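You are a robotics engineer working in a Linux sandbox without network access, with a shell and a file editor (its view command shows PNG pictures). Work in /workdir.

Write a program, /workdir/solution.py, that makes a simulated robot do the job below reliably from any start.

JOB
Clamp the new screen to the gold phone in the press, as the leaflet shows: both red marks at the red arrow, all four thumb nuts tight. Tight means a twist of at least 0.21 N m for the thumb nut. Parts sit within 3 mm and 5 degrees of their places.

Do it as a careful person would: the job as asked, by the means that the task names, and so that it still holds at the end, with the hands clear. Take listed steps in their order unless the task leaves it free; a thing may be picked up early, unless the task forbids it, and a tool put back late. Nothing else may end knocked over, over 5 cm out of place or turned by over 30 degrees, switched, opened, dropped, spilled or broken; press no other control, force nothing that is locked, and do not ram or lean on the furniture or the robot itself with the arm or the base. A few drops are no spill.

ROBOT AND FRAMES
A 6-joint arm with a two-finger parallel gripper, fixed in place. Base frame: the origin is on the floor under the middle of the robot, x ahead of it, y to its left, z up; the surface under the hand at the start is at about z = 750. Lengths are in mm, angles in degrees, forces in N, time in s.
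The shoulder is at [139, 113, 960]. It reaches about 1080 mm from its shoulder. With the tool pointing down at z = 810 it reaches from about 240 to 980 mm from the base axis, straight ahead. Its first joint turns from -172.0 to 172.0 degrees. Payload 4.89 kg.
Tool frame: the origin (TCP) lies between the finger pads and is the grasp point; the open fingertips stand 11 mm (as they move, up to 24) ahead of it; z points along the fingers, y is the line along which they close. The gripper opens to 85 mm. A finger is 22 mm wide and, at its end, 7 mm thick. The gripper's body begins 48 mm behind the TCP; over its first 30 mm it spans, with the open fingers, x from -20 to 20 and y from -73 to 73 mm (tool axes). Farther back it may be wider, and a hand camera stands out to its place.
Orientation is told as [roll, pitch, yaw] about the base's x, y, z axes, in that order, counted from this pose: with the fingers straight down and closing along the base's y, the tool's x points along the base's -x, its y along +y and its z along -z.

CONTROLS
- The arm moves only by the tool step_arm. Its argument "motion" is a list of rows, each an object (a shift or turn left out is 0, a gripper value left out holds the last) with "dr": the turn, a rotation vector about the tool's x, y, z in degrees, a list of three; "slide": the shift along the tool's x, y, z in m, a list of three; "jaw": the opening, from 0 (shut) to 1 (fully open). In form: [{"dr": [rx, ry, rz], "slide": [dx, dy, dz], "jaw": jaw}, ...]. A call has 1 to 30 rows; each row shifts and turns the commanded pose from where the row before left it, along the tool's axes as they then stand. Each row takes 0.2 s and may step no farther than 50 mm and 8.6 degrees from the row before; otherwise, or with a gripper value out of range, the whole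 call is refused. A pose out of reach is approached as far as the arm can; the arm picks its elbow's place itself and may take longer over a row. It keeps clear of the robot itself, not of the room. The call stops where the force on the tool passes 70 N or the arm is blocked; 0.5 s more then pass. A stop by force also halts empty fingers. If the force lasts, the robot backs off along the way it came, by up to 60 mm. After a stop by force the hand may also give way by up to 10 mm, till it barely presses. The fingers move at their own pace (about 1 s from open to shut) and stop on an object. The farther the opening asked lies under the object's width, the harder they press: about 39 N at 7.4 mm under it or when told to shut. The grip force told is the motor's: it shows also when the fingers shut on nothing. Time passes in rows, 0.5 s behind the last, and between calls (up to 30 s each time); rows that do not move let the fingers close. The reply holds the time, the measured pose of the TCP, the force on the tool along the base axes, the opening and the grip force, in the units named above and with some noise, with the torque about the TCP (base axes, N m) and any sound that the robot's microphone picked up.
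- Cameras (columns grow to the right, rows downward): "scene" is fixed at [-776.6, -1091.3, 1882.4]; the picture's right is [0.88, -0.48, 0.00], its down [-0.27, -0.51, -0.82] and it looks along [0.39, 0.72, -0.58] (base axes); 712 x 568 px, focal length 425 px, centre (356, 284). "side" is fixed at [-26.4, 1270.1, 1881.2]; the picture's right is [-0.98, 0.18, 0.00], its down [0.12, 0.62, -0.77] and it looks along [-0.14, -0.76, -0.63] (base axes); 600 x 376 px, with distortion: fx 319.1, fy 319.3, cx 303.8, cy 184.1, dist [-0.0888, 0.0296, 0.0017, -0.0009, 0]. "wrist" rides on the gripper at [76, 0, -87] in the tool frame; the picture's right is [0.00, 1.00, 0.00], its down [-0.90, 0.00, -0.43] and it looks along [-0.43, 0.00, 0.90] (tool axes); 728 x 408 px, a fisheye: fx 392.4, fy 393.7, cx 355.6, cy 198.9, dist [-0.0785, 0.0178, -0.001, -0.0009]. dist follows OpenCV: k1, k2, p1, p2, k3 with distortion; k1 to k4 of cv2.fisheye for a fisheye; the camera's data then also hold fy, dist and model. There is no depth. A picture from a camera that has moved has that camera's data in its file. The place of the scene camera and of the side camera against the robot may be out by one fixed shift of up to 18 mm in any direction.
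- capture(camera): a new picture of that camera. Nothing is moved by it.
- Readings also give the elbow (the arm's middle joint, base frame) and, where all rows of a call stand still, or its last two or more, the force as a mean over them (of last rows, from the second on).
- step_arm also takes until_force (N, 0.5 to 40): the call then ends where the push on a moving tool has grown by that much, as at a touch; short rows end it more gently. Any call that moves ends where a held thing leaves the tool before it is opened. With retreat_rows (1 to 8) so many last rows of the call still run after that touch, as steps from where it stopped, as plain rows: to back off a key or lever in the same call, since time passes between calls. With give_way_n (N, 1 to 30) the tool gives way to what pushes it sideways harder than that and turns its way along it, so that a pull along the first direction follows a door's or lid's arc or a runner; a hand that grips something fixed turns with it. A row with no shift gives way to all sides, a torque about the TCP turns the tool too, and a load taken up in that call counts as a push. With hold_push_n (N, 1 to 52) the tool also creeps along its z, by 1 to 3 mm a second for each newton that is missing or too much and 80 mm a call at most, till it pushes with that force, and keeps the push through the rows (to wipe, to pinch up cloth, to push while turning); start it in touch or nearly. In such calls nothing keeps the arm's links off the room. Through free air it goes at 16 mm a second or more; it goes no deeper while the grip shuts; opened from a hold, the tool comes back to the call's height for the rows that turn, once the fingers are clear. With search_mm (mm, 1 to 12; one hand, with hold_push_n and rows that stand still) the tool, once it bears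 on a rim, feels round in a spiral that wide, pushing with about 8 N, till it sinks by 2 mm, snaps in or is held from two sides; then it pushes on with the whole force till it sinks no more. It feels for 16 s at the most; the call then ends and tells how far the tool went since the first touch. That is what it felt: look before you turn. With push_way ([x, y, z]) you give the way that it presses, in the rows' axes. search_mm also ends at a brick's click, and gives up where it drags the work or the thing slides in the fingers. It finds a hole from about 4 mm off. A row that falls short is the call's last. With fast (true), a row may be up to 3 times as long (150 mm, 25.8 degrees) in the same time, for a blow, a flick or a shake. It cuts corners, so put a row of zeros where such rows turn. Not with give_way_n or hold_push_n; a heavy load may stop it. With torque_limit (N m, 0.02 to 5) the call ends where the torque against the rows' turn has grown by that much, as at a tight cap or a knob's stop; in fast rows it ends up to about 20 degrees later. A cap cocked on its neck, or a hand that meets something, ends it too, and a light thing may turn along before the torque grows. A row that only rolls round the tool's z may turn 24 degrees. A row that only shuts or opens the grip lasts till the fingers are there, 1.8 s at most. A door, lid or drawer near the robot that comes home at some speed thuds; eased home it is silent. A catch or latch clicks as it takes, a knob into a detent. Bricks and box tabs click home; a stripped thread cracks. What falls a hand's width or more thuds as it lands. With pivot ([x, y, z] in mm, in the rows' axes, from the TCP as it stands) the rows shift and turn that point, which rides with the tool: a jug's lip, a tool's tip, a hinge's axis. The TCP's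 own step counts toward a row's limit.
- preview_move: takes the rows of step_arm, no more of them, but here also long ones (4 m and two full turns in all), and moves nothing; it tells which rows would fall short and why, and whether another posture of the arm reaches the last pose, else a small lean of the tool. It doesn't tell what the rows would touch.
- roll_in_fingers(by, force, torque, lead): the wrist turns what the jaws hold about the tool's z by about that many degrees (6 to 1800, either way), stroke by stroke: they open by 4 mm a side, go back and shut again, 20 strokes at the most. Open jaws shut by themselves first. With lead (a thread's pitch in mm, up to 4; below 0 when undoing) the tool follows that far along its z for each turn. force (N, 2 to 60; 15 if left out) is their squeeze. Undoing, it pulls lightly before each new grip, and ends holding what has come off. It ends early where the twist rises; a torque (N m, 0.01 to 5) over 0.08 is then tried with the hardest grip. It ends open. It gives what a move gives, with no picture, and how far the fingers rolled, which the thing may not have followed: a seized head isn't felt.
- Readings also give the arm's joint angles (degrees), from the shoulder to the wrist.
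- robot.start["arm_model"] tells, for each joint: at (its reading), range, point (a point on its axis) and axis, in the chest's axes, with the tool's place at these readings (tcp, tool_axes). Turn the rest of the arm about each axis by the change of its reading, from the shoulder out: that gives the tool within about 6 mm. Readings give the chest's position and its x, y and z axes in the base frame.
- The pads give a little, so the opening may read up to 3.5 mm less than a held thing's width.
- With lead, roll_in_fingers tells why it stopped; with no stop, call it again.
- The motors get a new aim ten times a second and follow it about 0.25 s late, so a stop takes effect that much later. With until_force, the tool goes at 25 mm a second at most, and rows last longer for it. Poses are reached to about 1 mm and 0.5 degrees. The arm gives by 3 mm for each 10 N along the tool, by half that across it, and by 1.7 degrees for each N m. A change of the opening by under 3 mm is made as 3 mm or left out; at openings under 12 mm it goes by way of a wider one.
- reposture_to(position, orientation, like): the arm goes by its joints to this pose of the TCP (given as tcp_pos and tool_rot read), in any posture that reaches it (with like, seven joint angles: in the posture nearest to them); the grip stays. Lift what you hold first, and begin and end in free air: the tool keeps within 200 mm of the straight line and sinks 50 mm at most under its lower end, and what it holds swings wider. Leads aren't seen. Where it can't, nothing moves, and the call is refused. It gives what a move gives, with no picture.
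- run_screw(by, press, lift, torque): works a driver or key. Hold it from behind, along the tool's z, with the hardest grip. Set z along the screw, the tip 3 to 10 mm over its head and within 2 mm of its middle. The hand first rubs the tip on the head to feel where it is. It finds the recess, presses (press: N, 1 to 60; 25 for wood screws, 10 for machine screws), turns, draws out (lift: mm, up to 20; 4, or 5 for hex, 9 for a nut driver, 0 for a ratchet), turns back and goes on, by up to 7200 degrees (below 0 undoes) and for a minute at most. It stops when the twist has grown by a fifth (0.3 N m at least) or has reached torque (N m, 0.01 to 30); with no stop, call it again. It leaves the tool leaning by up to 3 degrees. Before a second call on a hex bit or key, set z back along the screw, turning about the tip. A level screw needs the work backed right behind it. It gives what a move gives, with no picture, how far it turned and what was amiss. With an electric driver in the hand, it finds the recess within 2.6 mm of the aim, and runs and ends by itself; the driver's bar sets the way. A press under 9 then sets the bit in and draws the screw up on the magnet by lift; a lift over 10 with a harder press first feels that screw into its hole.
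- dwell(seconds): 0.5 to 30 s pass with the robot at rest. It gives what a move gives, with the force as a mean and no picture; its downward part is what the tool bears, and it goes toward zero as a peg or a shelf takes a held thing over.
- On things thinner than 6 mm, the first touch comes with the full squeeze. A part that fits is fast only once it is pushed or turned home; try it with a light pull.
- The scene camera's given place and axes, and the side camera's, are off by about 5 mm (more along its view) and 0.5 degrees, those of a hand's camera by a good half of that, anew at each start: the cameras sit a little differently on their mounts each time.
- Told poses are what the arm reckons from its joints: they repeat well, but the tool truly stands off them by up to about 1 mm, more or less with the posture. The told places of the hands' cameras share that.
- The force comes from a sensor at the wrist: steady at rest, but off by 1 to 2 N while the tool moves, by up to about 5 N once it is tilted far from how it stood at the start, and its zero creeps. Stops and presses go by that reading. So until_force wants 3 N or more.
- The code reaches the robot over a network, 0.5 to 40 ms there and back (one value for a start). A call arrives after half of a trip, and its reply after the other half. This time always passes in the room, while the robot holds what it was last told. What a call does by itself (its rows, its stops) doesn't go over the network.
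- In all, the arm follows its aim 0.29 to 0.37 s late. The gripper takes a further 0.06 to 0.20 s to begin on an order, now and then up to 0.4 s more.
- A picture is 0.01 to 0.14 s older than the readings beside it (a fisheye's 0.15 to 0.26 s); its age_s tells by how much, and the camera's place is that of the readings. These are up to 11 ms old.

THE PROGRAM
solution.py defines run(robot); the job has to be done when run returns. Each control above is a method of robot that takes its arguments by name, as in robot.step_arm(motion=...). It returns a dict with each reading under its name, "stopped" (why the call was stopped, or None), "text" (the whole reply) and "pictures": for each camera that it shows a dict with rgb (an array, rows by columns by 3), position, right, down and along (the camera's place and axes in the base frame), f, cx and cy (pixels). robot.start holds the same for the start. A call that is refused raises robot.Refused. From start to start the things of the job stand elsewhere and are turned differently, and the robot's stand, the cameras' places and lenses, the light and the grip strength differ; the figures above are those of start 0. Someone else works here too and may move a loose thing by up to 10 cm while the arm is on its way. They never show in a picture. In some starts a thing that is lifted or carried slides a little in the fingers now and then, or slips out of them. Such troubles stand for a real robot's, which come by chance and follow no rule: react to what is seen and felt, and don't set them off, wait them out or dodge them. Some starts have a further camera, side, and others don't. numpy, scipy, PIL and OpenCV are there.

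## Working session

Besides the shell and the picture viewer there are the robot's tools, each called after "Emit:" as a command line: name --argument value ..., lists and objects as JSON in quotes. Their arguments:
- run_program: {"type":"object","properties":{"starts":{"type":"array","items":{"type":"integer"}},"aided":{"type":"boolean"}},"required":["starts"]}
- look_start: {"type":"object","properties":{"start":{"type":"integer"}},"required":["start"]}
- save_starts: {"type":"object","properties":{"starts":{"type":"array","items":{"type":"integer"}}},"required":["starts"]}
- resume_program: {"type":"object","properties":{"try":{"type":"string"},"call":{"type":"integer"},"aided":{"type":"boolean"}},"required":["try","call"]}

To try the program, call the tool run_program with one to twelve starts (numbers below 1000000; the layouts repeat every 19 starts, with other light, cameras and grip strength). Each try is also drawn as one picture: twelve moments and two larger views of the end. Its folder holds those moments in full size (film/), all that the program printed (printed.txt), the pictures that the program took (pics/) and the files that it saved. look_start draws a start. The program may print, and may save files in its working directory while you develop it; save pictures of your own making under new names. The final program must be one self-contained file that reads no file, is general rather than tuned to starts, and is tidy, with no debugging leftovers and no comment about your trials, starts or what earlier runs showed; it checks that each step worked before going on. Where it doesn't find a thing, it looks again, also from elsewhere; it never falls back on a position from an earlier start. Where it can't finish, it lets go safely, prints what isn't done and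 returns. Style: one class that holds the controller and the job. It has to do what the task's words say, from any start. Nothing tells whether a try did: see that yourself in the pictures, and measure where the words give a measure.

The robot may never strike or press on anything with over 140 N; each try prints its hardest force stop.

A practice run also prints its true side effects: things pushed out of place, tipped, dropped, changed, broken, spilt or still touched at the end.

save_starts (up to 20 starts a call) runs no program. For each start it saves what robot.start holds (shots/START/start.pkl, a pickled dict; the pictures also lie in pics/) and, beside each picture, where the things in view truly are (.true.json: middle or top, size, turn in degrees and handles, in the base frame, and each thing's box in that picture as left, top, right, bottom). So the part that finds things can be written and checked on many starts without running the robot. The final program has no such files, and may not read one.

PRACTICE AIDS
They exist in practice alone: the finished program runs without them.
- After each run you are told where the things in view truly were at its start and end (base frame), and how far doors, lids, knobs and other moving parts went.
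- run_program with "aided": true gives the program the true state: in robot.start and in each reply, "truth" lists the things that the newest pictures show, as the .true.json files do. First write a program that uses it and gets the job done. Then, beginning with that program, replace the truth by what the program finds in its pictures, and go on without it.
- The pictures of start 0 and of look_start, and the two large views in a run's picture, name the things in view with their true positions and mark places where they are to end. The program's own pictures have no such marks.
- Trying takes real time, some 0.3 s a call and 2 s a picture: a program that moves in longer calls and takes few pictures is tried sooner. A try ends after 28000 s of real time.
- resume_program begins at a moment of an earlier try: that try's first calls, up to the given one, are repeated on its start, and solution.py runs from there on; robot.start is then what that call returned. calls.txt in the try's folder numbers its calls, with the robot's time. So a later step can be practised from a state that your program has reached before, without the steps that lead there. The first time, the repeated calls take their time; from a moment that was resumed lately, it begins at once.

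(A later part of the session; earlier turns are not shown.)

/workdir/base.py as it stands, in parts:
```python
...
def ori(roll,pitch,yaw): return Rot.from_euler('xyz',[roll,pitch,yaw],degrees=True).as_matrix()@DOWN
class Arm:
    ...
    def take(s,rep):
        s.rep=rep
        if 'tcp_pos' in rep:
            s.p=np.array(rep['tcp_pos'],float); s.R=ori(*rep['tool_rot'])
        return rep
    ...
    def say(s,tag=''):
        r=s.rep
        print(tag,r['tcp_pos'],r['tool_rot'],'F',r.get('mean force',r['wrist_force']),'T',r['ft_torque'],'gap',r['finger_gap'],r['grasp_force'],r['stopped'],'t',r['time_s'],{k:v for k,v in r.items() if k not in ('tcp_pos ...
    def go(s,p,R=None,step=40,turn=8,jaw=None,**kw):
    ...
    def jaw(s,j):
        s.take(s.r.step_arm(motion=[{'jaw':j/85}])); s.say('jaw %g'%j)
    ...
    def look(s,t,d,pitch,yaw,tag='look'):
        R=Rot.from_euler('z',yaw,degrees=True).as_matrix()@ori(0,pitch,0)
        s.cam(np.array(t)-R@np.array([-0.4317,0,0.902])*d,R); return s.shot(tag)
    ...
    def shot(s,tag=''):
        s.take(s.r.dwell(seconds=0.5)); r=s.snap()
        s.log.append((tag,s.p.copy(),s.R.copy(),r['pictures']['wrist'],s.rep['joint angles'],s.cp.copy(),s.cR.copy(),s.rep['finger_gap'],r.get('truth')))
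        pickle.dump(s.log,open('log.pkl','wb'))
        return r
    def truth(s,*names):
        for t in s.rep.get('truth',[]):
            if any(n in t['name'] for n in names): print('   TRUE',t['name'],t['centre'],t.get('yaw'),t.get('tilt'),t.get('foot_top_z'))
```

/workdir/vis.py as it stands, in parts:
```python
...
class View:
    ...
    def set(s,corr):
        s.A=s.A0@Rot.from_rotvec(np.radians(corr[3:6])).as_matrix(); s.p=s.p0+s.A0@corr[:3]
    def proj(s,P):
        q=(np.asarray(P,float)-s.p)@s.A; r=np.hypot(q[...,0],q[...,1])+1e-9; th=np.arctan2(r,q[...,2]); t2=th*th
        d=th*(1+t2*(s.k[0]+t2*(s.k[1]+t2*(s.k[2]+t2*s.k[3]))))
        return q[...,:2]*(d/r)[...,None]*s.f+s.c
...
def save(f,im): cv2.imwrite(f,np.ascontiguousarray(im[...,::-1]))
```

View /workdir/v/a.png

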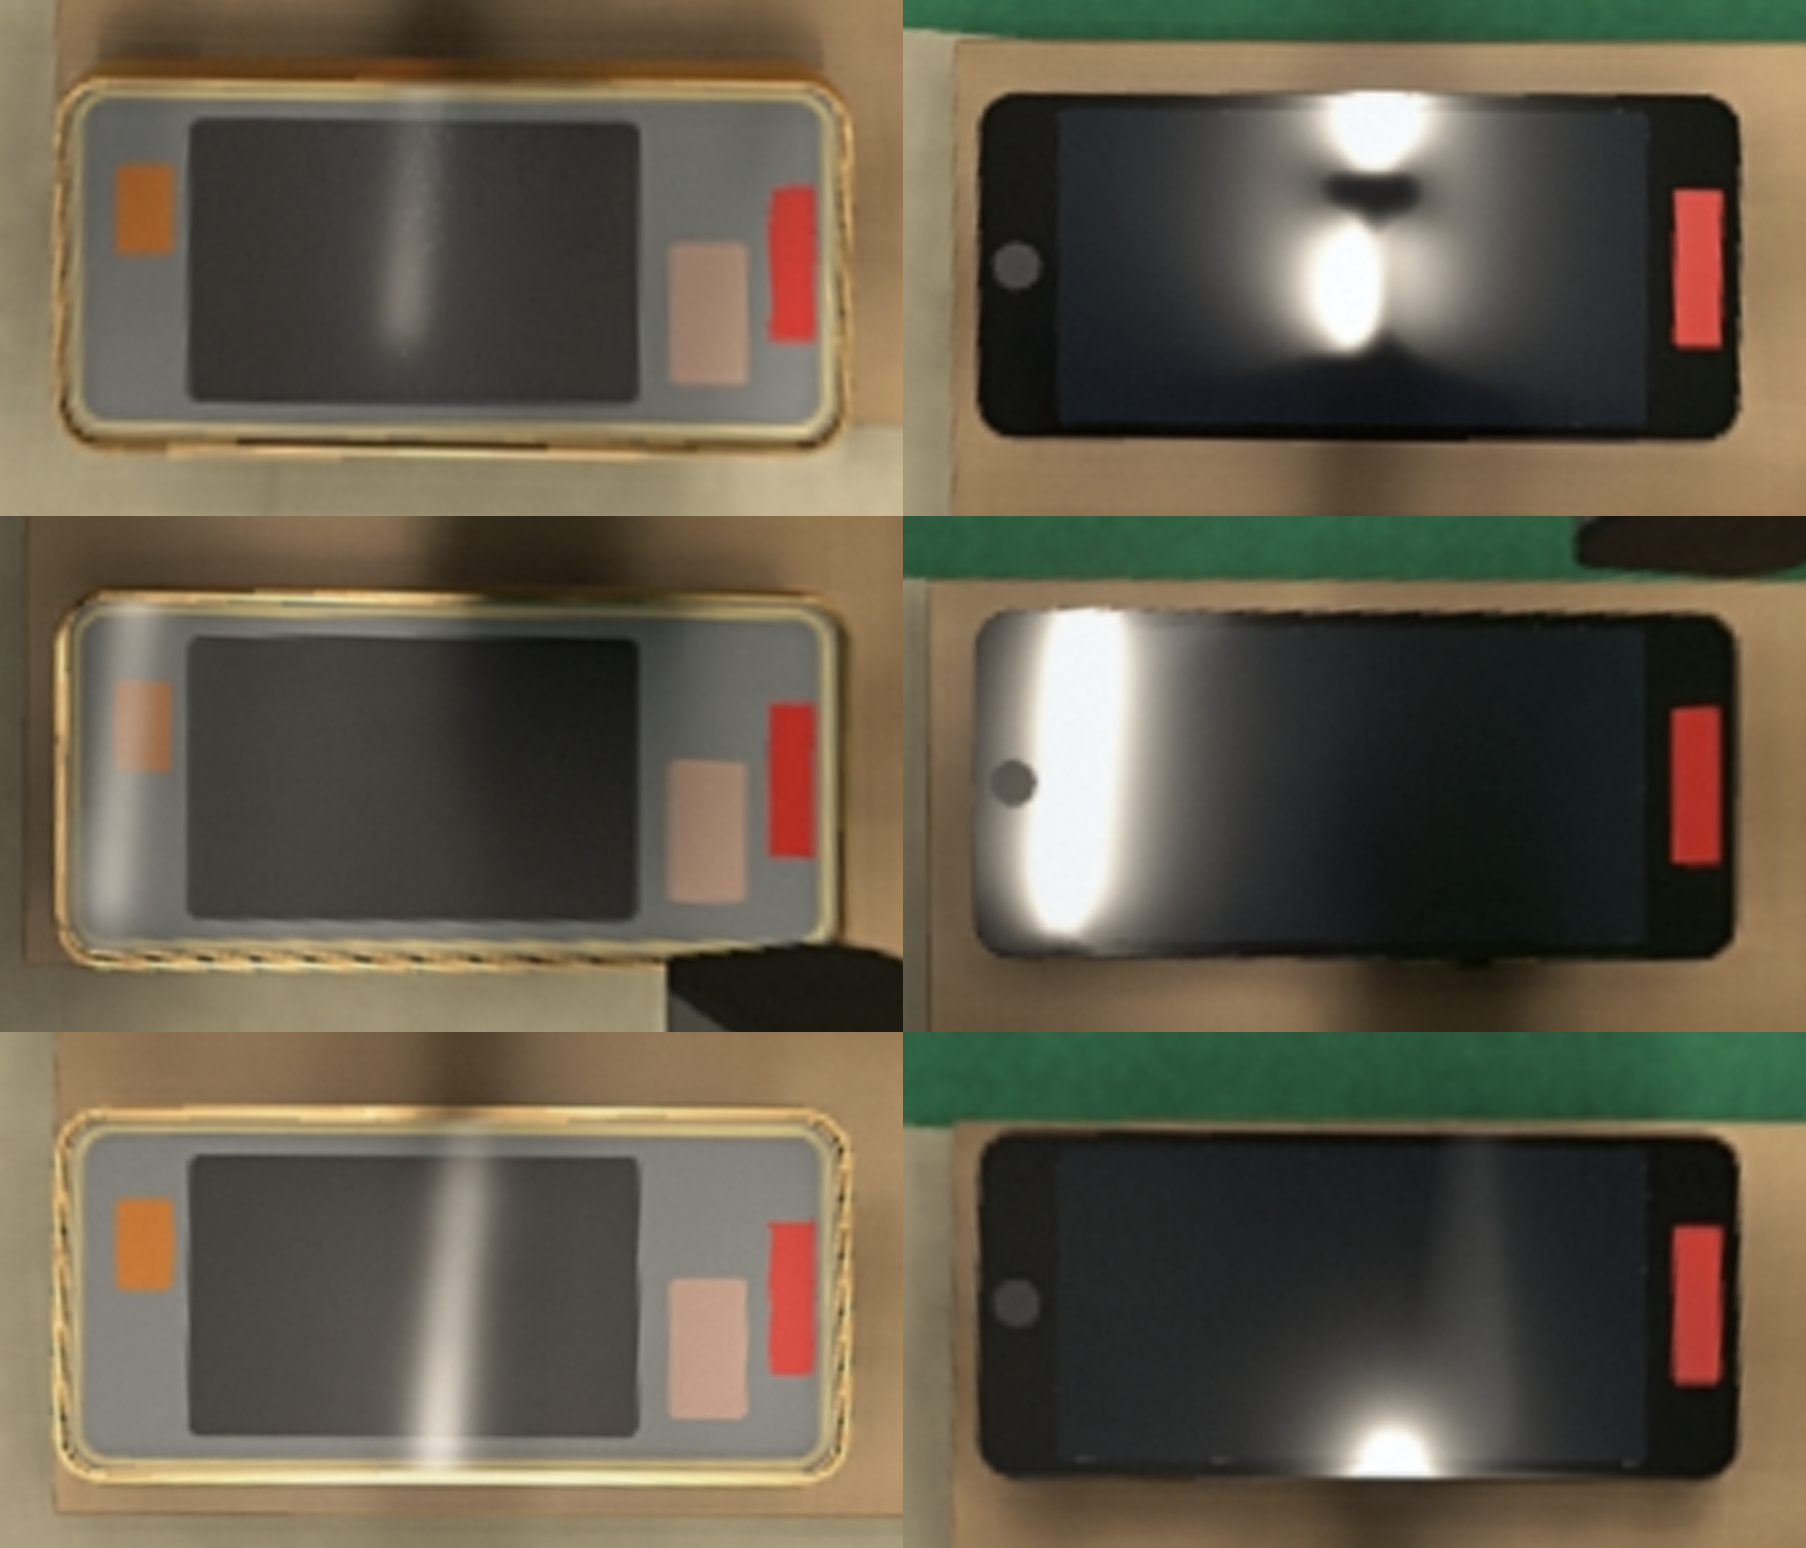

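View /workdir/v/b.png

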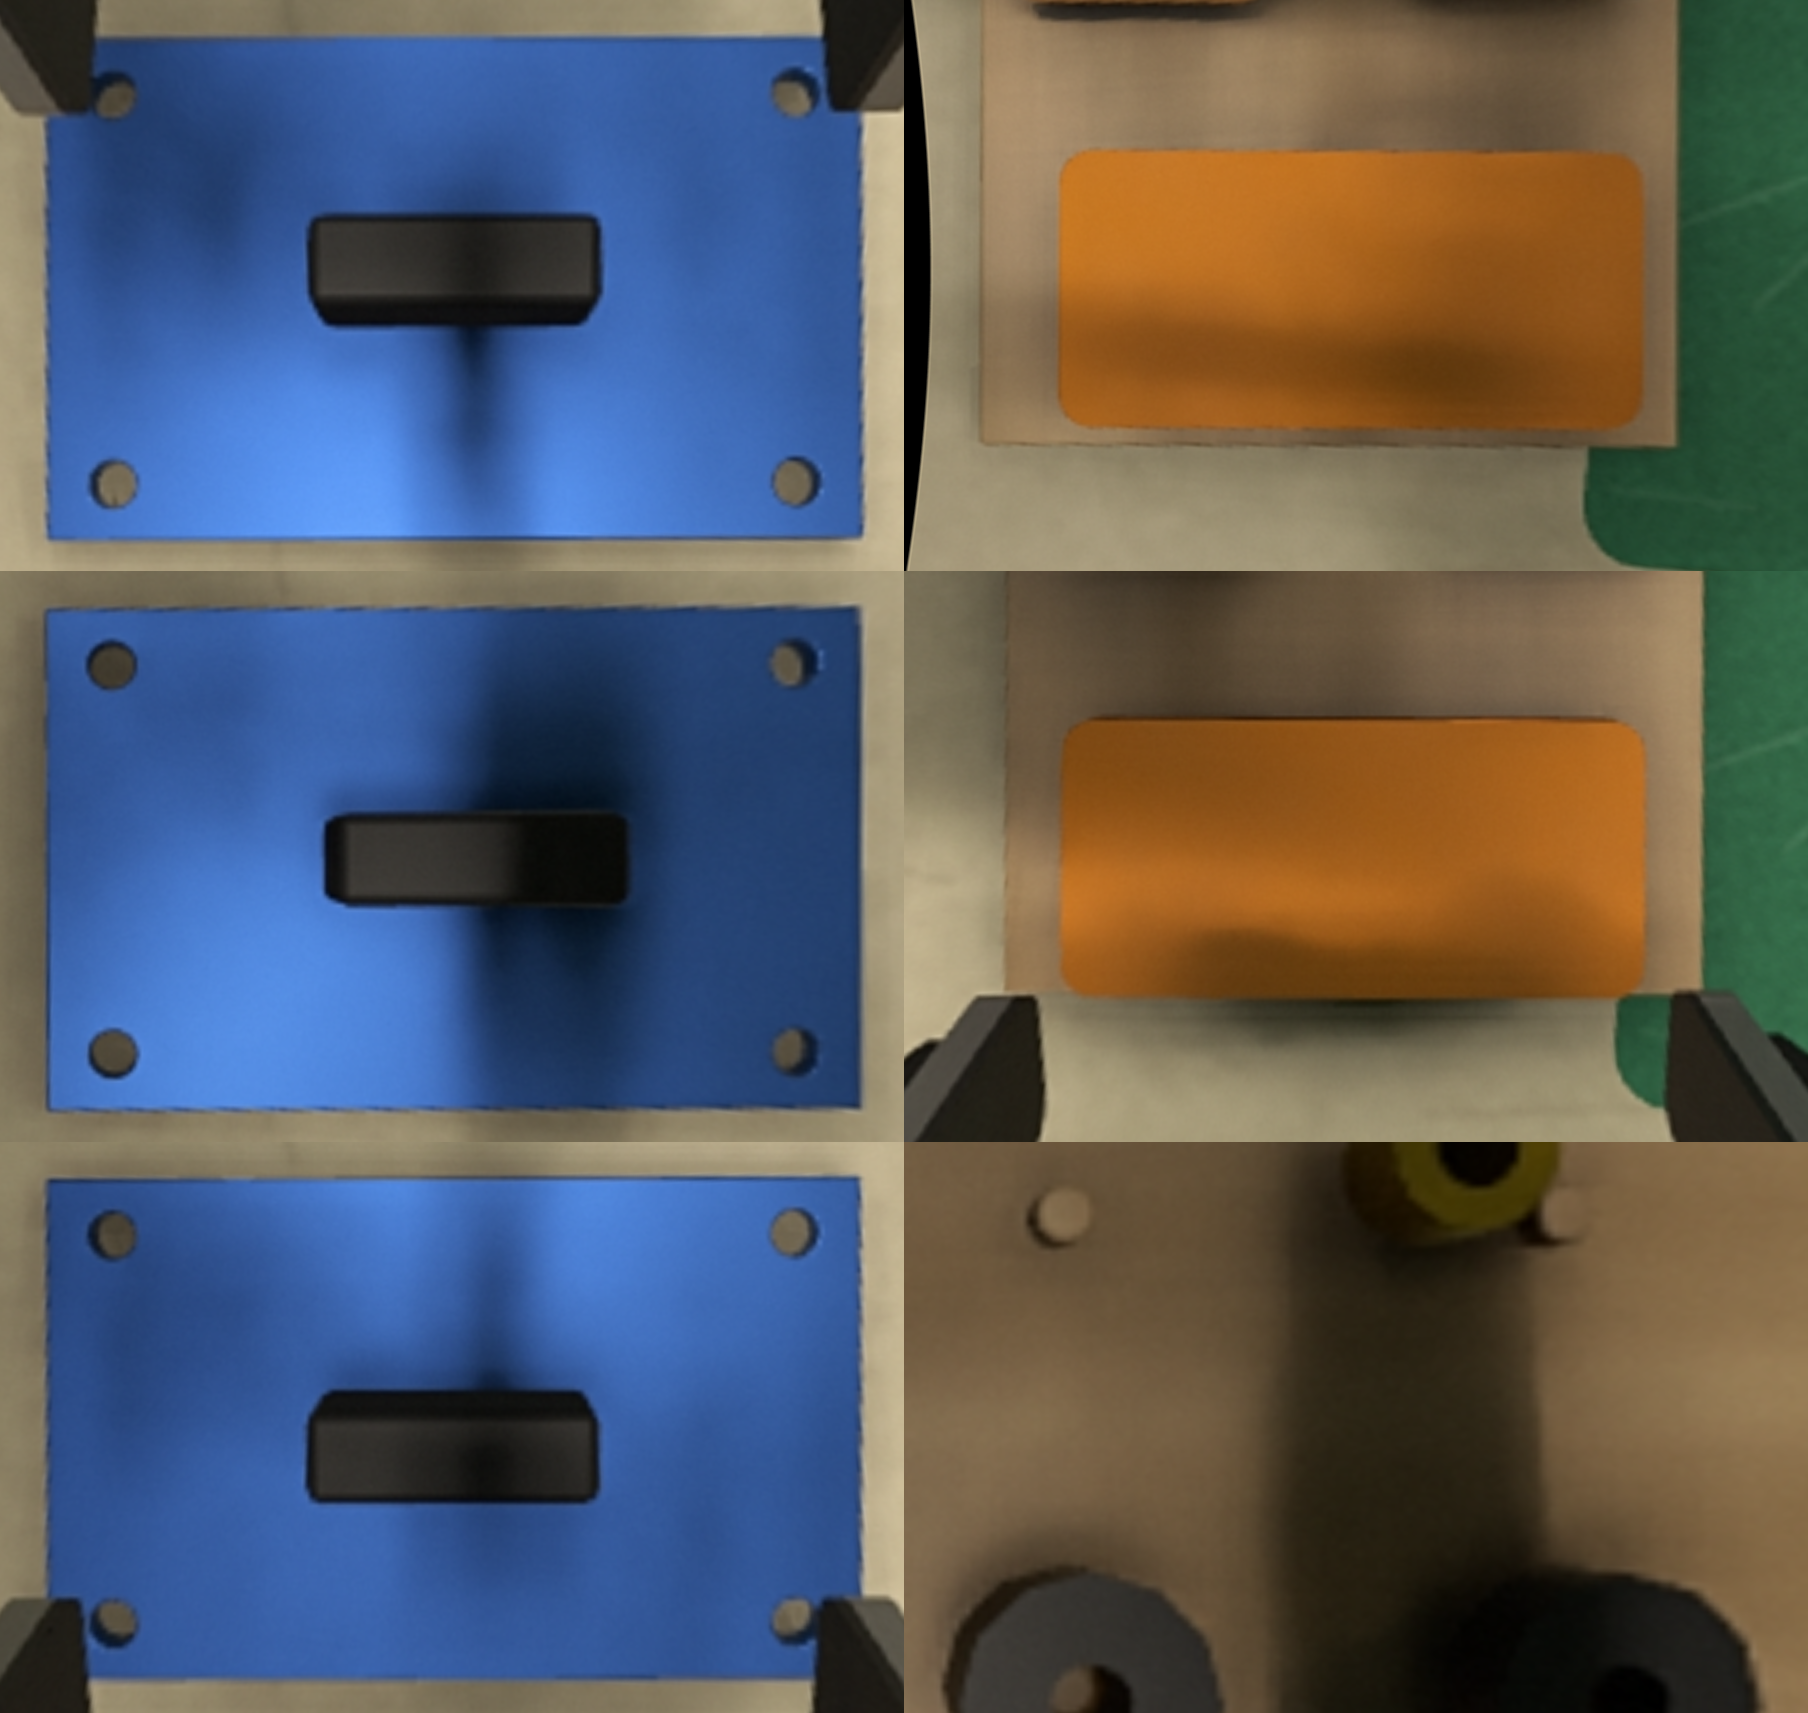

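```bash
cd /workdir; cat > fit.py <<'E'
from vis import *
from scipy.optimize import least_squares
np.set_printoptions(suppress=True,linewidth=200,precision=2)
FE={'green':(-.5,1,-.5),'blue':(-1,0,1),'warm':(1,0,-1),'yellow':(.5,.5,-1),'red':(1,-.5,-.5),'dark':(-1/3,-1/3,-1/3),'light':(1/3,1/3,1/3),'hole':(1,0,-1)}
def rect(cx,cy,l,w,cor,n=None,step=3):
    P=[];N=[]
    nl,nw=n
    for s in (1,-1):
        for t in np.linspace(-1,1,nl): P.append((cx+t*(l/2-cor),cy+s*w/2));N.append((0,s))
        for t in np.linspace(-1,1,nw): P.append((cx+s*l/2,cy+t*(w/2-cor)));N.append((s,0))
    return np.array(P),np.array(N,float)
def circ(cx,cy,d,n=16):
    a=np.arange(n)*2*np.pi/n; N=np.column_stack([np.cos(a),np.sin(a)]); return N*d/2+[cx,cy],N
def poly(V,n=6):
    V=np.array(V,float);P=[];N=[]
    for a,b in zip(V,np.roll(V,-1,0)):
        d=(b-a)/np.linalg.norm(b-a)
        for t in np.linspace(.2,.8,n): P.append(a+t*(b-a));N.append((d[1],-d[0]))
    return np.array(P),np.array(N)
def place(P,z,pose):
    a=np.radians(pose[3]); R=np.array([[np.cos(a),-np.sin(a),0],[np.sin(a),np.cos(a),0],[0,0,1]])
    return np.column_stack([P,np.full(len(P),z)])@R.T+pose[:3],R
def measure(v,X,N,fe,reach):
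    T=np.cross([0,0,1],N); u=v.proj(X); t=v.proj(X+T*.1)-u; t/=np.linalg.norm(t,axis=1)[:,None]; n=np.column_stack([t[:,1],-t[:,0]])
    n*=np.sign(((v.proj(X+N*.1)-u)*n).sum(1))[:,None]
    F=cv2.GaussianBlur(v.rgb.astype(np.float32)@np.float32(FE[fe]),(0,0),0.7)
    s=np.arange(-reach-1,reach+1.01,.25)
    pr=0
    for k in (-1,0,1):
        q=(u[:,None]+s[None,:,None]*n[:,None]+k*t[:,None]).astype(np.float32)
        pr=pr+cv2.remap(F,q[...,0],q[...,1],cv2.INTER_CUBIC)/3
    g=pr[:,:-8]-pr[:,8:]; s=s[4:-4]
    i=g.argmax(1); ok=(i>0)&(i<len(s)-1); i=np.clip(i,1,len(s)-2); r=np.arange(len(i))
    a,b,c=g[r,i-1],g[r,i],g[r,i+1]; off=s[i]+.25*.5*(a-c)/np.minimum(a-2*b+c,-1e-6)
    ok&=(b>8)&(u[:,0]>5)&(u[:,0]<722)&(u[:,1]>5)&(u[:,1]<402)
    return u+off[:,None]*n,n,ok
def gfit(V,groups,x0,sig,names,corr,free_corr=True,per_view=0):
    # groups: list of (view ids, model(x)->(pose,[(P,N,z,fe,far_only)]))
    nx=len(x0); nv=len(V)
    x=np.r_[x0,corr,np.zeros(3*nv if per_view else 0)]; p0=x.copy(); S=np.r_[sig,[5,5,5,1,1,1] if free_corr else [1e-4]*6,np.full(3*nv if per_view else 0,per_view)]
    def setv(x):
        for k,v in enumerate(V):
            v.set(x[nx:nx+6])
            if per_view: v.p=v.p+x[nx+6+3*k:nx+9+3*k]
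    for reach in (5,3,2):
        setv(x); obs=[]
        for gi,(ids,model) in enumerate(groups):
            pose,E=model(dict(zip(names,x)))
            for ei,(P,N,z,fe,far) in enumerate(E):
                X,R=place(P,z,pose); N3=np.column_stack([N,0*N[:,0]])@R.T
                for k in ids:
                    u,n,ok=measure(V[k],X,N3,fe,reach)
                    if far: 
                        d=V[k].p-X; ok&=far*(d*N3).sum(1)/d[:,2]<0.05
                    obs.append((gi,ei,k,u[ok],n[ok],ok))
        def res(x,split=False):
            setv(x); Ms=[m(dict(zip(names,x))) for _,m in groups]; out=[]
            for gi,ei,k,u,n,ok in obs:
                pose,E=Ms[gi]; X,_=place(E[ei][0][ok],E[ei][2],pose); out.append(((V[k].proj(X)-u)*n).sum(1))
            if split: return out
            r=np.concatenate(out)/.3
            return np.r_[np.sign(r)*np.sqrt(np.log1p(r*r)),(x-p0)/S]
        x=least_squares(res,x,max_nfev=12).x
    out=res(x,True); print('median px',np.median(abs(np.concatenate(out))),len(np.concatenate(out)))
    print({k:round(float(a),2) for k,a in zip(names,x)}); print('corr',x[nx:nx+6])
    if per_view: print(x[nx+6:].reshape(-1,3).std(0))
    return x
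E
cat > geo3.py <<'E'
from fit import *
log=pickle.load(open('runs/003_start0/log.pkl','rb'))
c=np.load('corr0.npy')
V=[View(l[3],c) for l in log[:20]]
G=dict(px=605,py=-148,pa=8,ml=124,mw=59,mz=760,bl=180,bw=110,bz=758.5,a0=70.5,a1=88,aw=13,
 qx=595,qy=-302,qa=0,ql=172,qw=106,qz=754,hx=72,hy=41,hd=11,
 fx=557,fy=-7,fa=5,fz=773,bax=-6,bal=70,baw=44,tl=115,tw=50,rx=52.5,rl=7,rw=24,
 sx=549,sy=83,sa=5,sz=769,sl=119,sw=54,srx=53,srl=7,srw=24,hbx=-54,hbd=7.5,
 ox=677,oy=48,oa=95,oz=774,ol=124,ow=59)
def press(g): return [g['px'],g['py'],0,g['pa']],[(*rect(0,0,g['ml'],g['mw'],3,(24,12)),g['mz'],'green',1),(*rect(0,0,g['bl'],g['bw'],3,(24,12)),g['bz'],'dark',1),(*poly([(g['a0'],-g['aw']),(g['a1'],0),(g['a0'],g['aw'])]),g['bz']+.2,'red',0)]
def plate(g): return [g['qx'],g['qy'],0,g['qa']],[(*rect(0,0,g['ql'],g['qw'],3,(24,12)),g['qz'],'blue',1)]+[(*circ(a*g['hx'],b*g['hy'],g['hd']),g['qz'],'hole',-0.2) for a in (1,-1) for b in (1,-1)]
def phone(g): return [g['fx'],g['fy'],0,g['fa']],[(*rect(g['bax'],0,g['bal'],g['baw'],3,(16,10)),g['fz'],'dark',0),(*rect(0,0,g['tl'],g['tw'],8,(24,10)),g['fz'],'blue',0),(*rect(g['rx'],0,g['rl'],g['rw'],2,(2,8)),g['fz'],'red',0)]
def screen(g): return [g['sx'],g['sy'],0,g['sa']],[(*rect(0,0,g['sl'],g['sw'],8,(24,12)),g['sz'],'dark',1),(*rect(g['srx'],0,g['srl'],g['srw'],2,(2,8)),g['sz'],'red',0),(*circ(g['hbx'],0,g['hbd']),g['sz'],'light',0)]
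def pad(g): return [g['ox'],g['oy'],0,g['oa']],[(*rect(0,0,g['ol'],g['ow'],8,(24,12)),g['oz'],'warm',1)]
gr=[(range(1,12),press),((12,13,14),plate),((15,16,17),phone),((15,16,17),screen),((18,19),pad)]
for pv in (0,0.2):
    x=gfit(V,gr,list(G.values()),[3]*len(G),list(G),c,per_view=pv)
np.save('corr0b.npy',x[len(G):len(G)+6])
E
time python3 geo3.py
```

```text
median px 0.16713114803822315 2591
{'px': 605.32, 'py': -148.7, 'pa': 7.76, 'ml': 121.64, 'mw': 57.76, 'mz': 765.58, 'bl': 179.59, 'bw': 109.72, 'bz': 760.92, 'a0': 70.28, 'a1': 88.03, 'aw': 13.64, 'qx': 595.42, 'qy': -302.43, 'qa': 0.11, 'ql': 170.75, 'qw': 105.16, 'qz': 756.33, 'hx': 71.61, 'hy': 40.81, 'hd': 9.75, 'fx': 557.09, 'fy': -7.82, 'fa': 4.68, 'fz': 774.05, 'bax': -5.92, 'bal': 70.02, 'baw': 43.83, 'tl': 114.54, 'tw': 50.16, 'rx': 52.77, 'rl': 6.8, 'rw': 23.77, 'sx': 549.82, 'sy': 81.42, 'sa': 4.74, 'sz': 769.28, 'sl': 118.68, 'sw': 53.98, 'srx': 52.86, 'srl': 7.43, 'srw': 24.48, 'hbx': -53.28, 'hbd': 7.19, 'ox': 677.96, 'oy': 47.34, 'oa': 94.7, 'oz': 774.66, 'ol': 123.01, 'ow': 58.43}
corr [ 1.06  1.65 -0.51 -0.02  0.16  0.27]
median px 0.13636292595433006 2588
{'px': 605.31, 'py': -148.68, 'pa': 7.77, 'ml': 121.97, 'mw': 57.95, 'mz': 765.23, 'bl': 179.97, 'bw': 109.9, 'bz': 760.68, 'a0': 70.39, 'a1': 88.15, 'aw': 13.7, 'qx': 595.42, 'qy': -302.44, 'qa': 0.12, 'ql': 171.41, 'qw': 105.54, 'qz': 755.75, 'hx': 71.89, 'hy': 40.96, 'hd': 9.78, 'fx': 557.09, 'fy': -7.98, 'fa': 4.69, 'fz': 773.51, 'bax': -5.94, 'bal': 70.27, 'baw': 43.99, 'tl': 114.99, 'tw': 50.37, 'rx': 52.96, 'rl': 6.86, 'rw': 23.87, 'sx': 549.76, 'sy': 81.62, 'sa': 4.7, 'sz': 768.61, 'sl': 119.24, 'sw': 54.15, 'srx': 53.09, 'srl': 7.47, 'srw': 24.5, 'hbx': -53.53, 'hbd': 7.22, 'ox': 677.97, 'oy': 47.35, 'oa': 94.71, 'oz': 774.14, 'ol': 123.49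, 'ow': 58.61}
corr [ 1.23  1.32 -0.7  -0.07  0.12  0.25]
[0.08 0.08 0.15]
real	0m26.160s
user	0m32.373s
sys	0m0.192s
```

```bash
cd /workdir; cat > ex5.py <<'E'
def run(robot):
    a=Arm(robot)
    a.go([480,-180,800],ori(0,0,0))
    for j in (85,70,59,50,40,28,18,0):
        a.jaw(j); a.go([480,-180,782 if j<60 else 776]); a.go([480,-180,750],step=4,until_force=4); a.take(robot.dwell(seconds=.5)); a.say('TOUCH %d'%j); a.go([480,-180,790])
    print(a.rep['text'])
E
cat base.py ex5.py > solution.py
```

```text
(no output)
```

Emit:
run_program --starts '[0]'

```text
start 0: the program ran to its end; ended at 45 s after 41 calls; force stops 0; side effects: none; picture: runs/006_start0/film.png
truly, at the start (base frame, mm): press base middle [605.0, -148.0, 781.0], turned -82.0 degrees; gold phone body middle [557.0, -7.0, 770.0], turned -85.0 degrees; new screen middle [549.0, 83.0, 767.0], turned -85.0 degrees; orange foam pad middle [677.0, 48.0, 770.0], turned 5.0 degrees; blue pressure plate middle [595.0, -302.0, 764.0], turned -90.0 degrees; yellow buffer middle [615.0, -394.0, 762.0], turned -26.0 degrees; yellow buffer middle [427.0, -110.0, 756.0], turned 132.0 degrees; yellow buffer middle [408.0, -249.0, 756.0], turned 0.0 degrees; thumb nut middle [511.0, -421.0, 763.0], turned 89.0 degrees; thumb nut middle [573.0, -454.0, 763.0], turned -90.0 degrees; thumb nut middle [630.0, -454.0, 763.0], turned -90.0 degrees; thumb nut middle [833.0, -491.0, 757.0], turned -172.0 degrees; ribbed plywood board middle [600.0, 42.0, 758.0], turned -85.0 degrees; plywood peg board middle [601.0, -427.0, 755.0], turned -90.0 degrees
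truly, at the end (base frame, mm): press base middle [605.0, -148.0, 781.0], turned -82.0 degrees; gold phone body middle [557.0, -7.0, 770.0], turned -85.0 degrees; new screen middle [549.0, 83.0, 767.0], turned -85.0 degrees; orange foam pad middle [677.0, 48.0, 770.0], turned 5.0 degrees; blue pressure plate middle [595.0, -302.0, 764.0], turned -90.0 degrees; yellow buffer middle [615.0, -394.0, 762.0], turned -26.0 degrees; yellow buffer middle [427.0, -110.0, 756.0], turned 132.0 degrees; yellow buffer middle [408.0, -249.0, 756.0], turned 0.0 degrees; thumb nut middle [511.0, -421.0, 763.0], turned 89.0 degrees; thumb nut middle [573.0, -454.0, 763.0], turned -90.0 degrees; thumb nut middle [630.0, -454.0, 763.0], turned -90.0 degrees; thumb nut middle [833.0, -491.0, 757.0], turned -172.0 degrees; ribbed plywood board middle [600.0, 42.0, 758.0], turned -85.0 degrees; plywood peg board middle [601.0, -427.0, 755.0], turned -90.0 degrees; sim reader middle [561.0, -541.0, 765.0], turned -92.0 degrees; shield can middle [617.0, -543.0, 764.0], turned -92.0 degrees
0.1, -0.1, 0.0] F [-0.26, 0.45, 0.18] T [-0.05, -0.05, 0.01] gap 28.5 0.2 None t 33.5 
go [ 480 -180  790] -> [480.3, -180.3, 789.9] [-0.1, -0.2, 0.0] F [-0.4, 0.1, -0.7] T [-0.02, -0.07, 0.0] gap 28.5 0.2 None t 34.3 
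jaw 18 [480.4, -180.3, 789.9] [-0.1, -0.2, 0.0] F [-0.42, 0.08, -0.92] T [0.01, -0.06, 0.0] gap 18.3 0.0 None t 35.4 
go [ 480 -180  782] -> [480.3, -180.3, 781.9] [-0.1, -0.1, 0.0] F [-0.1, 0.1, 0.0] T [-0.01, -0.01, 0.02] gap 18.3 0.2 None t 36.2 
go [ 480 -180  750] -> [480.0, -180.4, 774.1] [-0.1, -0.1, 0.0] F [-0.2, 0.5, 1.0] T [-0.07, -0.03, 0.0] gap 18.3 0.1 stopped in row 4: the force on the tool changed by as much as was asked; the commanded pose now lies on the row's line, as far along as the tool got t 37.6 {'stopped in row 4': "the force on the tool changed by as much as was asked; the commanded pose now lies on the row's line, as far along as the tool got"}
TOUCH 18 [480.0, -180.4, 774.2] [-0.1, -0.1, 0.0] F [-0.29, 0.48, 0.47] T [-0.07, -0.03, 0.01] gap 18.3 0.1 None t 38.6 
go [ 480 -180  790] -> [480.3, -180.2, 789.4] [-0.2, -0.2, 0.0] F [-0.4, 0.7, -0.8] T [-0.09, -0.07, -0.01] gap 18.3 0.0 None t 39.4 
jaw 0 [480.3, -180.2, 789.5] [-0.2, -0.2, 0.0] F [-0.58, 0.5, -0.99] T [-0.04, -0.08, -0.01] gap 0.0 28.3 None t 40.6 
go [ 480 -180  782] -> [480.0, -180.2, 782.0] [-0.2, -0.2, 0.0] F [0.1, -0.1, -0.2] T [0.02, 0.0, 0.0] gap 0.0 28.7 None t 41.5 
go [ 480 -180  750] -> [479.9, -180.0, 773.7] [-0.1, -0.1, 0.0] F [-0.6, 0.4, 1.4] T [-0.04, -0.09, 0.01] gap 0.0 28.2 stopped in row 4: the force on the tool changed by as much as was asked; the commanded pose now lies on the row's line, as far along as the tool got t 42.9 {'stopped in row 4': "the force on the tool changed by as much as was asked; the commanded pose now lies on the row's line, as far along as the tool got"}
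TOUCH 0 [479.9, -180.0, 773.8] [-0.2, -0.2, 0.0] F [-0.47, 0.49, 0.57] T [-0.07, -0.04, 0.01] gap 0.0 28.0 None t 43.9 
go [ 480 -180  790] -> [480.0, -180.1, 790.6] [-0.2, -0.2, 0.0] F [-0.5, 0.1, -1.5] T [0.0, -0.08, -0.01] gap 0.0 28.4 None t 44.7 
time_s: 44.7
tcp_pos: [480.0, -180.1, 790.6]
tool_rot: [-0.2, -0.2, 0.0]
wrist_force: [-0.5, 0.1, -1.5]
ft_torque: [0.0, -0.08, -0.01]
finger_gap: 0.0
grasp_force: 28.4
joint angles: [-40.3, 17.6, 0.0, 130.5, 148.4, 90.0, -40.2]
elbow: [163.0, -77.9, 1365.0]
joints allow a turn about the tool's z of: [210.0, -130.0]
chest position: [0.1, -0.0, 960.0]
chest axes: [[1.0, 0.0, 0.0], [0.0, 1.0, 0.0], [0.0, 0.0, 1.0]]
```

```bash
cd /workdir; grep -B1 -A1 TOUCH runs/006_start0/printed.txt | cut -c1-260
```

```text
go [ 480 -180  750] -> [479.8, -180.7, 760.7] [0.0, 0.0, 0.0] F [-0.2, 0.1, 1.0] T [0.02, 0.01, 0.02] gap 85.2 0.6 stopped in row 6: the force on the tool changed by as much as was asked; the commanded pose now lies on the row's line, as far along as the tool 
TOUCH 85 [479.8, -180.7, 760.8] [0.0, 0.0, 0.0] F [0.06, -0.02, 0.41] T [-0.03, -0.02, 0.01] gap 85.2 0.5 None t 6.6 
go [ 480 -180  790] -> [480.0, -179.5, 789.8] [-0.1, 0.0, 0.0] F [-0.1, 0.3, -1.0] T [-0.04, -0.02, -0.01] gap 85.2 0.2 None t 7.4 
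--
go [ 480 -180  750] -> [480.0, -179.8, 766.1] [0.0, 0.0, 0.0] F [0.5, -0.5, 1.1] T [0.03, 0.03, 0.0] gap 70.5 0.2 stopped in row 5: the force on the tool changed by as much as was asked; the commanded pose now lies on the row's line, as far along as the tool g
TOUCH 70 [480.0, -179.8, 766.1] [0.0, 0.0, 0.0] F [0.2, -0.22, 0.51] T [0.01, 0.03, 0.01] gap 70.5 0.7 None t 12.0 
go [ 480 -180  790] -> [479.5, -180.4, 790.3] [-0.1, -0.1, 0.0] F [-0.3, 0.0, -0.8] T [0.01, -0.04, 0.0] gap 70.5 0.0 None t 12.8 
--
go [ 480 -180  750] -> [480.2, -180.0, 769.1] [-0.1, 0.0, 0.0] F [0.0, -0.7, 0.6] T [0.09, -0.01, 0.01] gap 59.1 0.0 stopped in row 5: the force on the tool changed by as much as was asked; the commanded pose now lies on the row's line, as far along as the too
TOUCH 59 [480.2, -180.0, 769.1] [-0.1, -0.1, 0.0] F [-0.18, -0.77, 0.24] T [0.06, -0.04, 0.01] gap 59.1 0.0 None t 17.5 
go [ 480 -180  790] -> [480.0, -180.0, 790.0] [-0.1, -0.1, 0.0] F [-0.2, 0.0, -0.8] T [0.0, -0.03, 0.0] gap 59.1 0.2 None t 18.4 
--
go [ 480 -180  750] -> [480.3, -180.1, 770.8] [-0.1, -0.1, 0.0] F [-0.3, -0.3, 0.7] T [0.01, -0.06, 0.01] gap 50.4 0.0 stopped in row 5: the force on the tool changed by as much as was asked; the commanded pose now lies on the row's line, as far along as the t
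TOUCH 50 [480.3, -180.0, 770.9] [-0.1, -0.1, 0.0] F [-0.21, -0.05, 0.38] T [-0.02, -0.1, 0.01] gap 50.4 0.0 None t 22.8 
go [ 480 -180  790] -> [479.9, -180.2, 790.2] [-0.1, -0.1, 0.0] F [-0.4, -0.4, -0.8] T [0.06, -0.06, -0.01] gap 50.4 0.2 None t 23.6 
--
go [ 480 -180  750] -> [479.8, -180.1, 772.6] [-0.1, -0.1, 0.0] F [0.4, -0.7, 1.2] T [0.09, 0.05, 0.01] gap 40.5 0.1 stopped in row 5: the force on the tool changed by as much as was asked; the commanded pose now lies on the row's line, as far along as the too
TOUCH 40 [479.8, -180.1, 772.6] [-0.1, -0.1, 0.0] F [0.3, -0.71, 0.66] T [0.08, 0.02, 0.01] gap 40.5 0.0 None t 28.2 
go [ 480 -180  790] -> [479.4, -179.6, 789.9] [-0.1, -0.1, 0.0] F [-0.2, 0.0, -1.1] T [0.01, -0.04, -0.01] gap 40.5 0.1 None t 29.0 
--
go [ 480 -180  750] -> [479.5, -179.8, 773.6] [-0.1, -0.1, 0.0] F [-0.5, 0.2, 0.9] T [-0.03, -0.08, 0.01] gap 28.5 0.1 stopped in row 4: the force on the tool changed by as much as was asked; the commanded pose now lies on the row's line, as far along as the t
TOUCH 28 [479.4, -179.8, 773.6] [-0.1, -0.1, 0.0] F [-0.26, 0.45, 0.18] T [-0.05, -0.05, 0.01] gap 28.5 0.2 None t 33.5 
go [ 480 -180  790] -> [480.3, -180.3, 789.9] [-0.1, -0.2, 0.0] F [-0.4, 0.1, -0.7] T [-0.02, -0.07, 0.0] gap 28.5 0.2 None t 34.3 
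--
go [ 480 -180  750] -> [480.0, -180.4, 774.1] [-0.1, -0.1, 0.0] F [-0.2, 0.5, 1.0] T [-0.07, -0.03, 0.0] gap 18.3 0.1 stopped in row 4: the force on the tool changed by as much as was asked; the commanded pose now lies on the row's line, as far along as the to
TOUCH 18 [480.0, -180.4, 774.2] [-0.1, -0.1, 0.0] F [-0.29, 0.48, 0.47] T [-0.07, -0.03, 0.01] gap 18.3 0.1 None t 38.6 
go [ 480 -180  790] -> [480.3, -180.2, 789.4] [-0.2, -0.2, 0.0] F [-0.4, 0.7, -0.8] T [-0.09, -0.07, -0.01] gap 18.3 0.0 None t 39.4 
--
go [ 480 -180  750] -> [479.9, -180.0, 773.7] [-0.1, -0.1, 0.0] F [-0.6, 0.4, 1.4] T [-0.04, -0.09, 0.01] gap 0.0 28.2 stopped in row 4: the force on the tool changed by as much as was asked; the commanded pose now lies on the row's line, as far along as the t
TOUCH 0 [479.9, -180.0, 773.8] [-0.2, -0.2, 0.0] F [-0.47, 0.49, 0.57] T [-0.07, -0.04, 0.01] gap 0.0 28.0 None t 43.9 
go [ 480 -180  790] -> [480.0, -180.1, 790.6] [-0.2, -0.2, 0.0] F [-0.5, 0.1, -1.5] T [0.0, -0.08, -0.01] gap 0.0 28.4 None t 44.7 
```

```bash
cd /workdir; python3 - <<'E'
s=open('base.py').read()
s=s.replace("r['stopped'],'t'","(r['stopped'] or '')[:70],'t'").replace("for k,v in r.items() if k not in","for k,v in r.items() if not k.startswith('stopped') and k not in")
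s+='''
def tip(g): return np.interp(g,[0,18,28.5,40.5,50.4,59,70.5,85.2],[23.8,24.1,23.5,22.5,20.8,19.0,16.0,10.7])
def Y(a): return ori(0,0,a)
'''
open('base.py','w').write(s)
E
cat > ex6.py <<'E'
def run(robot):
    a=Arm(robot)
    PR=np.array([605.3,-148.7]); PA=7.77
    def move(name,xy,yaw,ztip,w,sq,op,zend,rel,look=True):
        print('=====',name)
        z=ztip+tip(w)
        a.go([*xy,860],Y(yaw),jaw=op); a.shot(name+' above')
        a.go([*xy,z+15]); a.go([*xy,z],step=8,until_force=5); a.shot(name+' around')
        a.jaw(max(0,w-sq)); a.shot(name+' gripped')
        a.go([*xy,z+12],step=6); a.shot(name+' lifted'); a.go([*xy,865]); 
        a.go([*PR,865],Y(PA)); a.shot(name+' over'); a.truth(name)
        if name!='plate':
            a.go([*PR,zend+tip(w)+22]); a.shot(name+' low')
        else:
            a.go([*PR,z+65]); a.shot(name+' low')
        a.go([*PR,zend+tip(w)-4],step=4,until_force=5); a.shot(name+' down'); a.truth(name)
        a.jaw(rel); a.shot(name+' released')
        a.go([*PR,870]); a.shot(name+' after'); a.truth(name,'press base')
    move('phone',(557.1,-7.9),4.7,767.5,59,4,72,766,68)
    move('screen',(549.8,81.5),4.7,766.3,55,3,68,773,64)
    move('foam',(678,47.35),94.7,767.5,59,3,72,776,68)
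    move('plate',(595.4,-302.4),0.1,759,16,10,40,786,36)
    a.look([*PR,790],200,10,PA); a.look([*PR,790],200,-20,PA-90)
E
cat base.py ex6.py > solution.py
```

```text
(no output)
```

Emit:
run_program --starts '[0]' --aided true

```text
start 0: the program ran to its end; ended at 105 s after 122 calls; force stops 0; side effects: none; picture: runs/007_start0/film.png
truly, at the start (base frame, mm): press base middle [605.0, -148.0, 781.0], turned -82.0 degrees; gold phone body middle [557.0, -7.0, 770.0], turned -85.0 degrees; new screen middle [549.0, 83.0, 767.0], turned -85.0 degrees; orange foam pad middle [677.0, 48.0, 770.0], turned 5.0 degrees; blue pressure plate middle [595.0, -302.0, 764.0], turned -90.0 degrees; yellow buffer middle [615.0, -394.0, 762.0], turned -26.0 degrees; yellow buffer middle [427.0, -110.0, 756.0], turned 132.0 degrees; yellow buffer middle [408.0, -249.0, 756.0], turned 0.0 degrees; thumb nut middle [511.0, -421.0, 763.0], turned 89.0 degrees; thumb nut middle [573.0, -454.0, 763.0], turned -90.0 degrees; thumb nut middle [630.0, -454.0, 763.0], turned -90.0 degrees; thumb nut middle [833.0, -491.0, 757.0], turned -172.0 degrees; ribbed plywood board middle [600.0, 42.0, 758.0], turned -85.0 degrees; plywood peg board middle [601.0, -427.0, 755.0], turned -90.0 degrees
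truly, at the end (base frame, mm): press base middle [605.0, -148.0, 781.0], turned -82.0 degrees; gold phone body middle [605.0, -148.0, 770.0], turned -82.0 degrees; new screen middle [605.0, -149.0, 774.0], turned -82.0 degrees; orange foam pad middle [606.0, -148.0, 779.0], turned -82.0 degrees; blue pressure plate middle [606.0, -148.0, 797.0], turned -82.0 degrees; yellow buffer middle [615.0, -394.0, 762.0], turned -26.0 degrees; yellow buffer middle [427.0, -110.0, 756.0], turned 132.0 degrees; yellow buffer middle [408.0, -249.0, 756.0], turned 0.0 degrees; thumb nut middle [511.0, -421.0, 763.0], turned 89.0 degrees; thumb nut middle [573.0, -454.0, 763.0], turned -90.0 degrees; thumb nut middle [630.0, -454.0, 763.0], turned -90.0 degrees; thumb nut middle [833.0, -491.0, 757.0], turned -172.0 degrees; ribbed plywood board middle [600.0, 42.0, 758.0], turned -85.0 degrees; press leaflet middle [886.0, -220.0, 883.0], turned -92.0 degrees; plywood peg board middle [601.0, -427.0, 755.0], turned -90.0 degrees; pink cloth middle [495.0, 258.0, 772.0], its own corners [[453.0, 358.0, 751.0], [455.0, 272.0, 751.0], [557.0, 158.0, 751.0], [561.0, 288.0, 751.0]], 24% lying open
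m pad [606.0, -148.0, 782.0] -82.0 0 [777.0, 786.0]
jaw 68 [606.2, -149.0, 796.5] [0.1, 0.2, 7.9] F [-0.2, 0.55, -0.13] T [-0.08, -0.04, 0.0] gap 68.4 0.0  t 71.7 
go [ 605.3 -148.7  870. ] -> [604.5, -148.0, 870.2] [0.1, 0.1, 7.9] F [-0.1, 0.5, -0.4] T [-0.08, -0.03, -0.01] gap 68.4 0.1  t 73.8 
   TRUE press base [605.0, -148.0, 781.0] -82.0 0 [750.0, 811.0]
   TRUE orange foam pad [606.0, -148.0, 780.0] -82.0 0 [776.0, 784.0]
===== plate
go [ 595.4 -302.4  860. ] -> [594.2, -302.9, 859.7] [0.2, -0.3, 0.0] F [0.0, 0.1, -0.3] T [0.0, -0.01, 0.0] gap 40.5 0.0  t 76.5 
go [ 595.4 -302.4  798.1] -> [594.7, -302.7, 797.5] [0.2, -0.3, 0.0] F [-0.4, 0.0, 0.4] T [0.0, -0.07, 0.01] gap 39.9 0.0  t 78.6 
go [ 595.4 -302.4  783.1] -> [594.5, -302.6, 783.3] [0.1, -0.3, 0.0] F [-0.2, 0.0, 0.6] T [0.01, -0.04, 0.01] gap 39.9 0.2  t 79.8 
jaw 6 [594.4, -302.5, 783.4] [0.1, -0.4, 0.0] F [-0.19, 0.04, 0.72] T [0.19, -0.29, 0.09] gap 18.0 39.0  t 82.3 
go [ 595.4 -302.4  795.1] -> [594.4, -302.2, 794.7] [0.2, -0.3, 0.0] F [-0.3, 0.1, -4.1] T [-0.02, -0.06, -0.01] gap 18.0 38.3  t 84.4 
go [ 595.4 -302.4  865. ] -> [594.5, -302.6, 865.2] [0.2, -0.3, 0.0] F [0.2, -0.5, -4.0] T [0.08, 0.01, -0.01] gap 18.0 39.1  t 86.5 
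go [ 605.3 -148.7  865. ] -> [604.7, -148.6, 864.8] [0.1, -0.2, 7.7] F [0.1, -0.7, -3.4] T [0.11, 0.01, -0.01] gap 18.0 38.7  t 88.1 
   TRUE blue pressure plate [605.0, -148.0, 846.0] -82.0 0 [831.0, 860.0]
go [ 605.3 -148.7  848.1] -> [604.9, -148.8, 847.9] [0.1, -0.2, 7.7] F [-0.5, -0.1, -2.8] T [0.01, -0.08, 0.01] gap 18.0 38.8  t 90.0 
go [ 605.3 -148.7  806.1] -> [605.5, -149.0, 816.3] [0.1, -0.3, 7.7] F [-1.4, -0.3, -1.7] T [0.03, -0.22, 0.03] gap 18.0 39.1 stopped in row 11: the force on the tool changed by as much as was ask t 93.7 
   TRUE blue pressure plate [606.0, -148.0, 798.0] -82.0 0 [783.0, 812.0]
jaw 36 [604.7, -148.5, 816.7] [0.1, -0.4, 7.7] F [-0.5, -0.03, -0.75] T [0.0, -0.1, 0.01] gap 36.3 0.0  t 95.8 
go [ 605.3 -148.7  870. ] -> [604.2, -148.2, 869.7] [0.1, -0.4, 7.7] F [0.0, 0.0, -0.6] T [0.01, -0.01, -0.01] gap 36.3 0.0  t 97.9 
   TRUE press base [605.0, -148.0, 781.0] -82.0 0 [750.0, 811.0]
   TRUE blue pressure plate [606.0, -148.0, 797.0] -82.0 0 [783.0, 811.0]
go [ 611.5 -147.9  884.8] -> [610.7, -147.4, 884.4] [-0.2, 10.1, 7.6] F [-0.5, 0.3, 0.3] T [-0.04, -0.08, 0.01] gap 36.3 0.0  t 100.0 
go [ 599.6 -107.1  875.2] -> [598.7, -106.5, 875.2] [0.1, -20.2, -82.6] F [-0.3, 1.0, -1.7] T [-0.17, -0.07, 0.04] gap 36.3 0.1  t 104.2
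```

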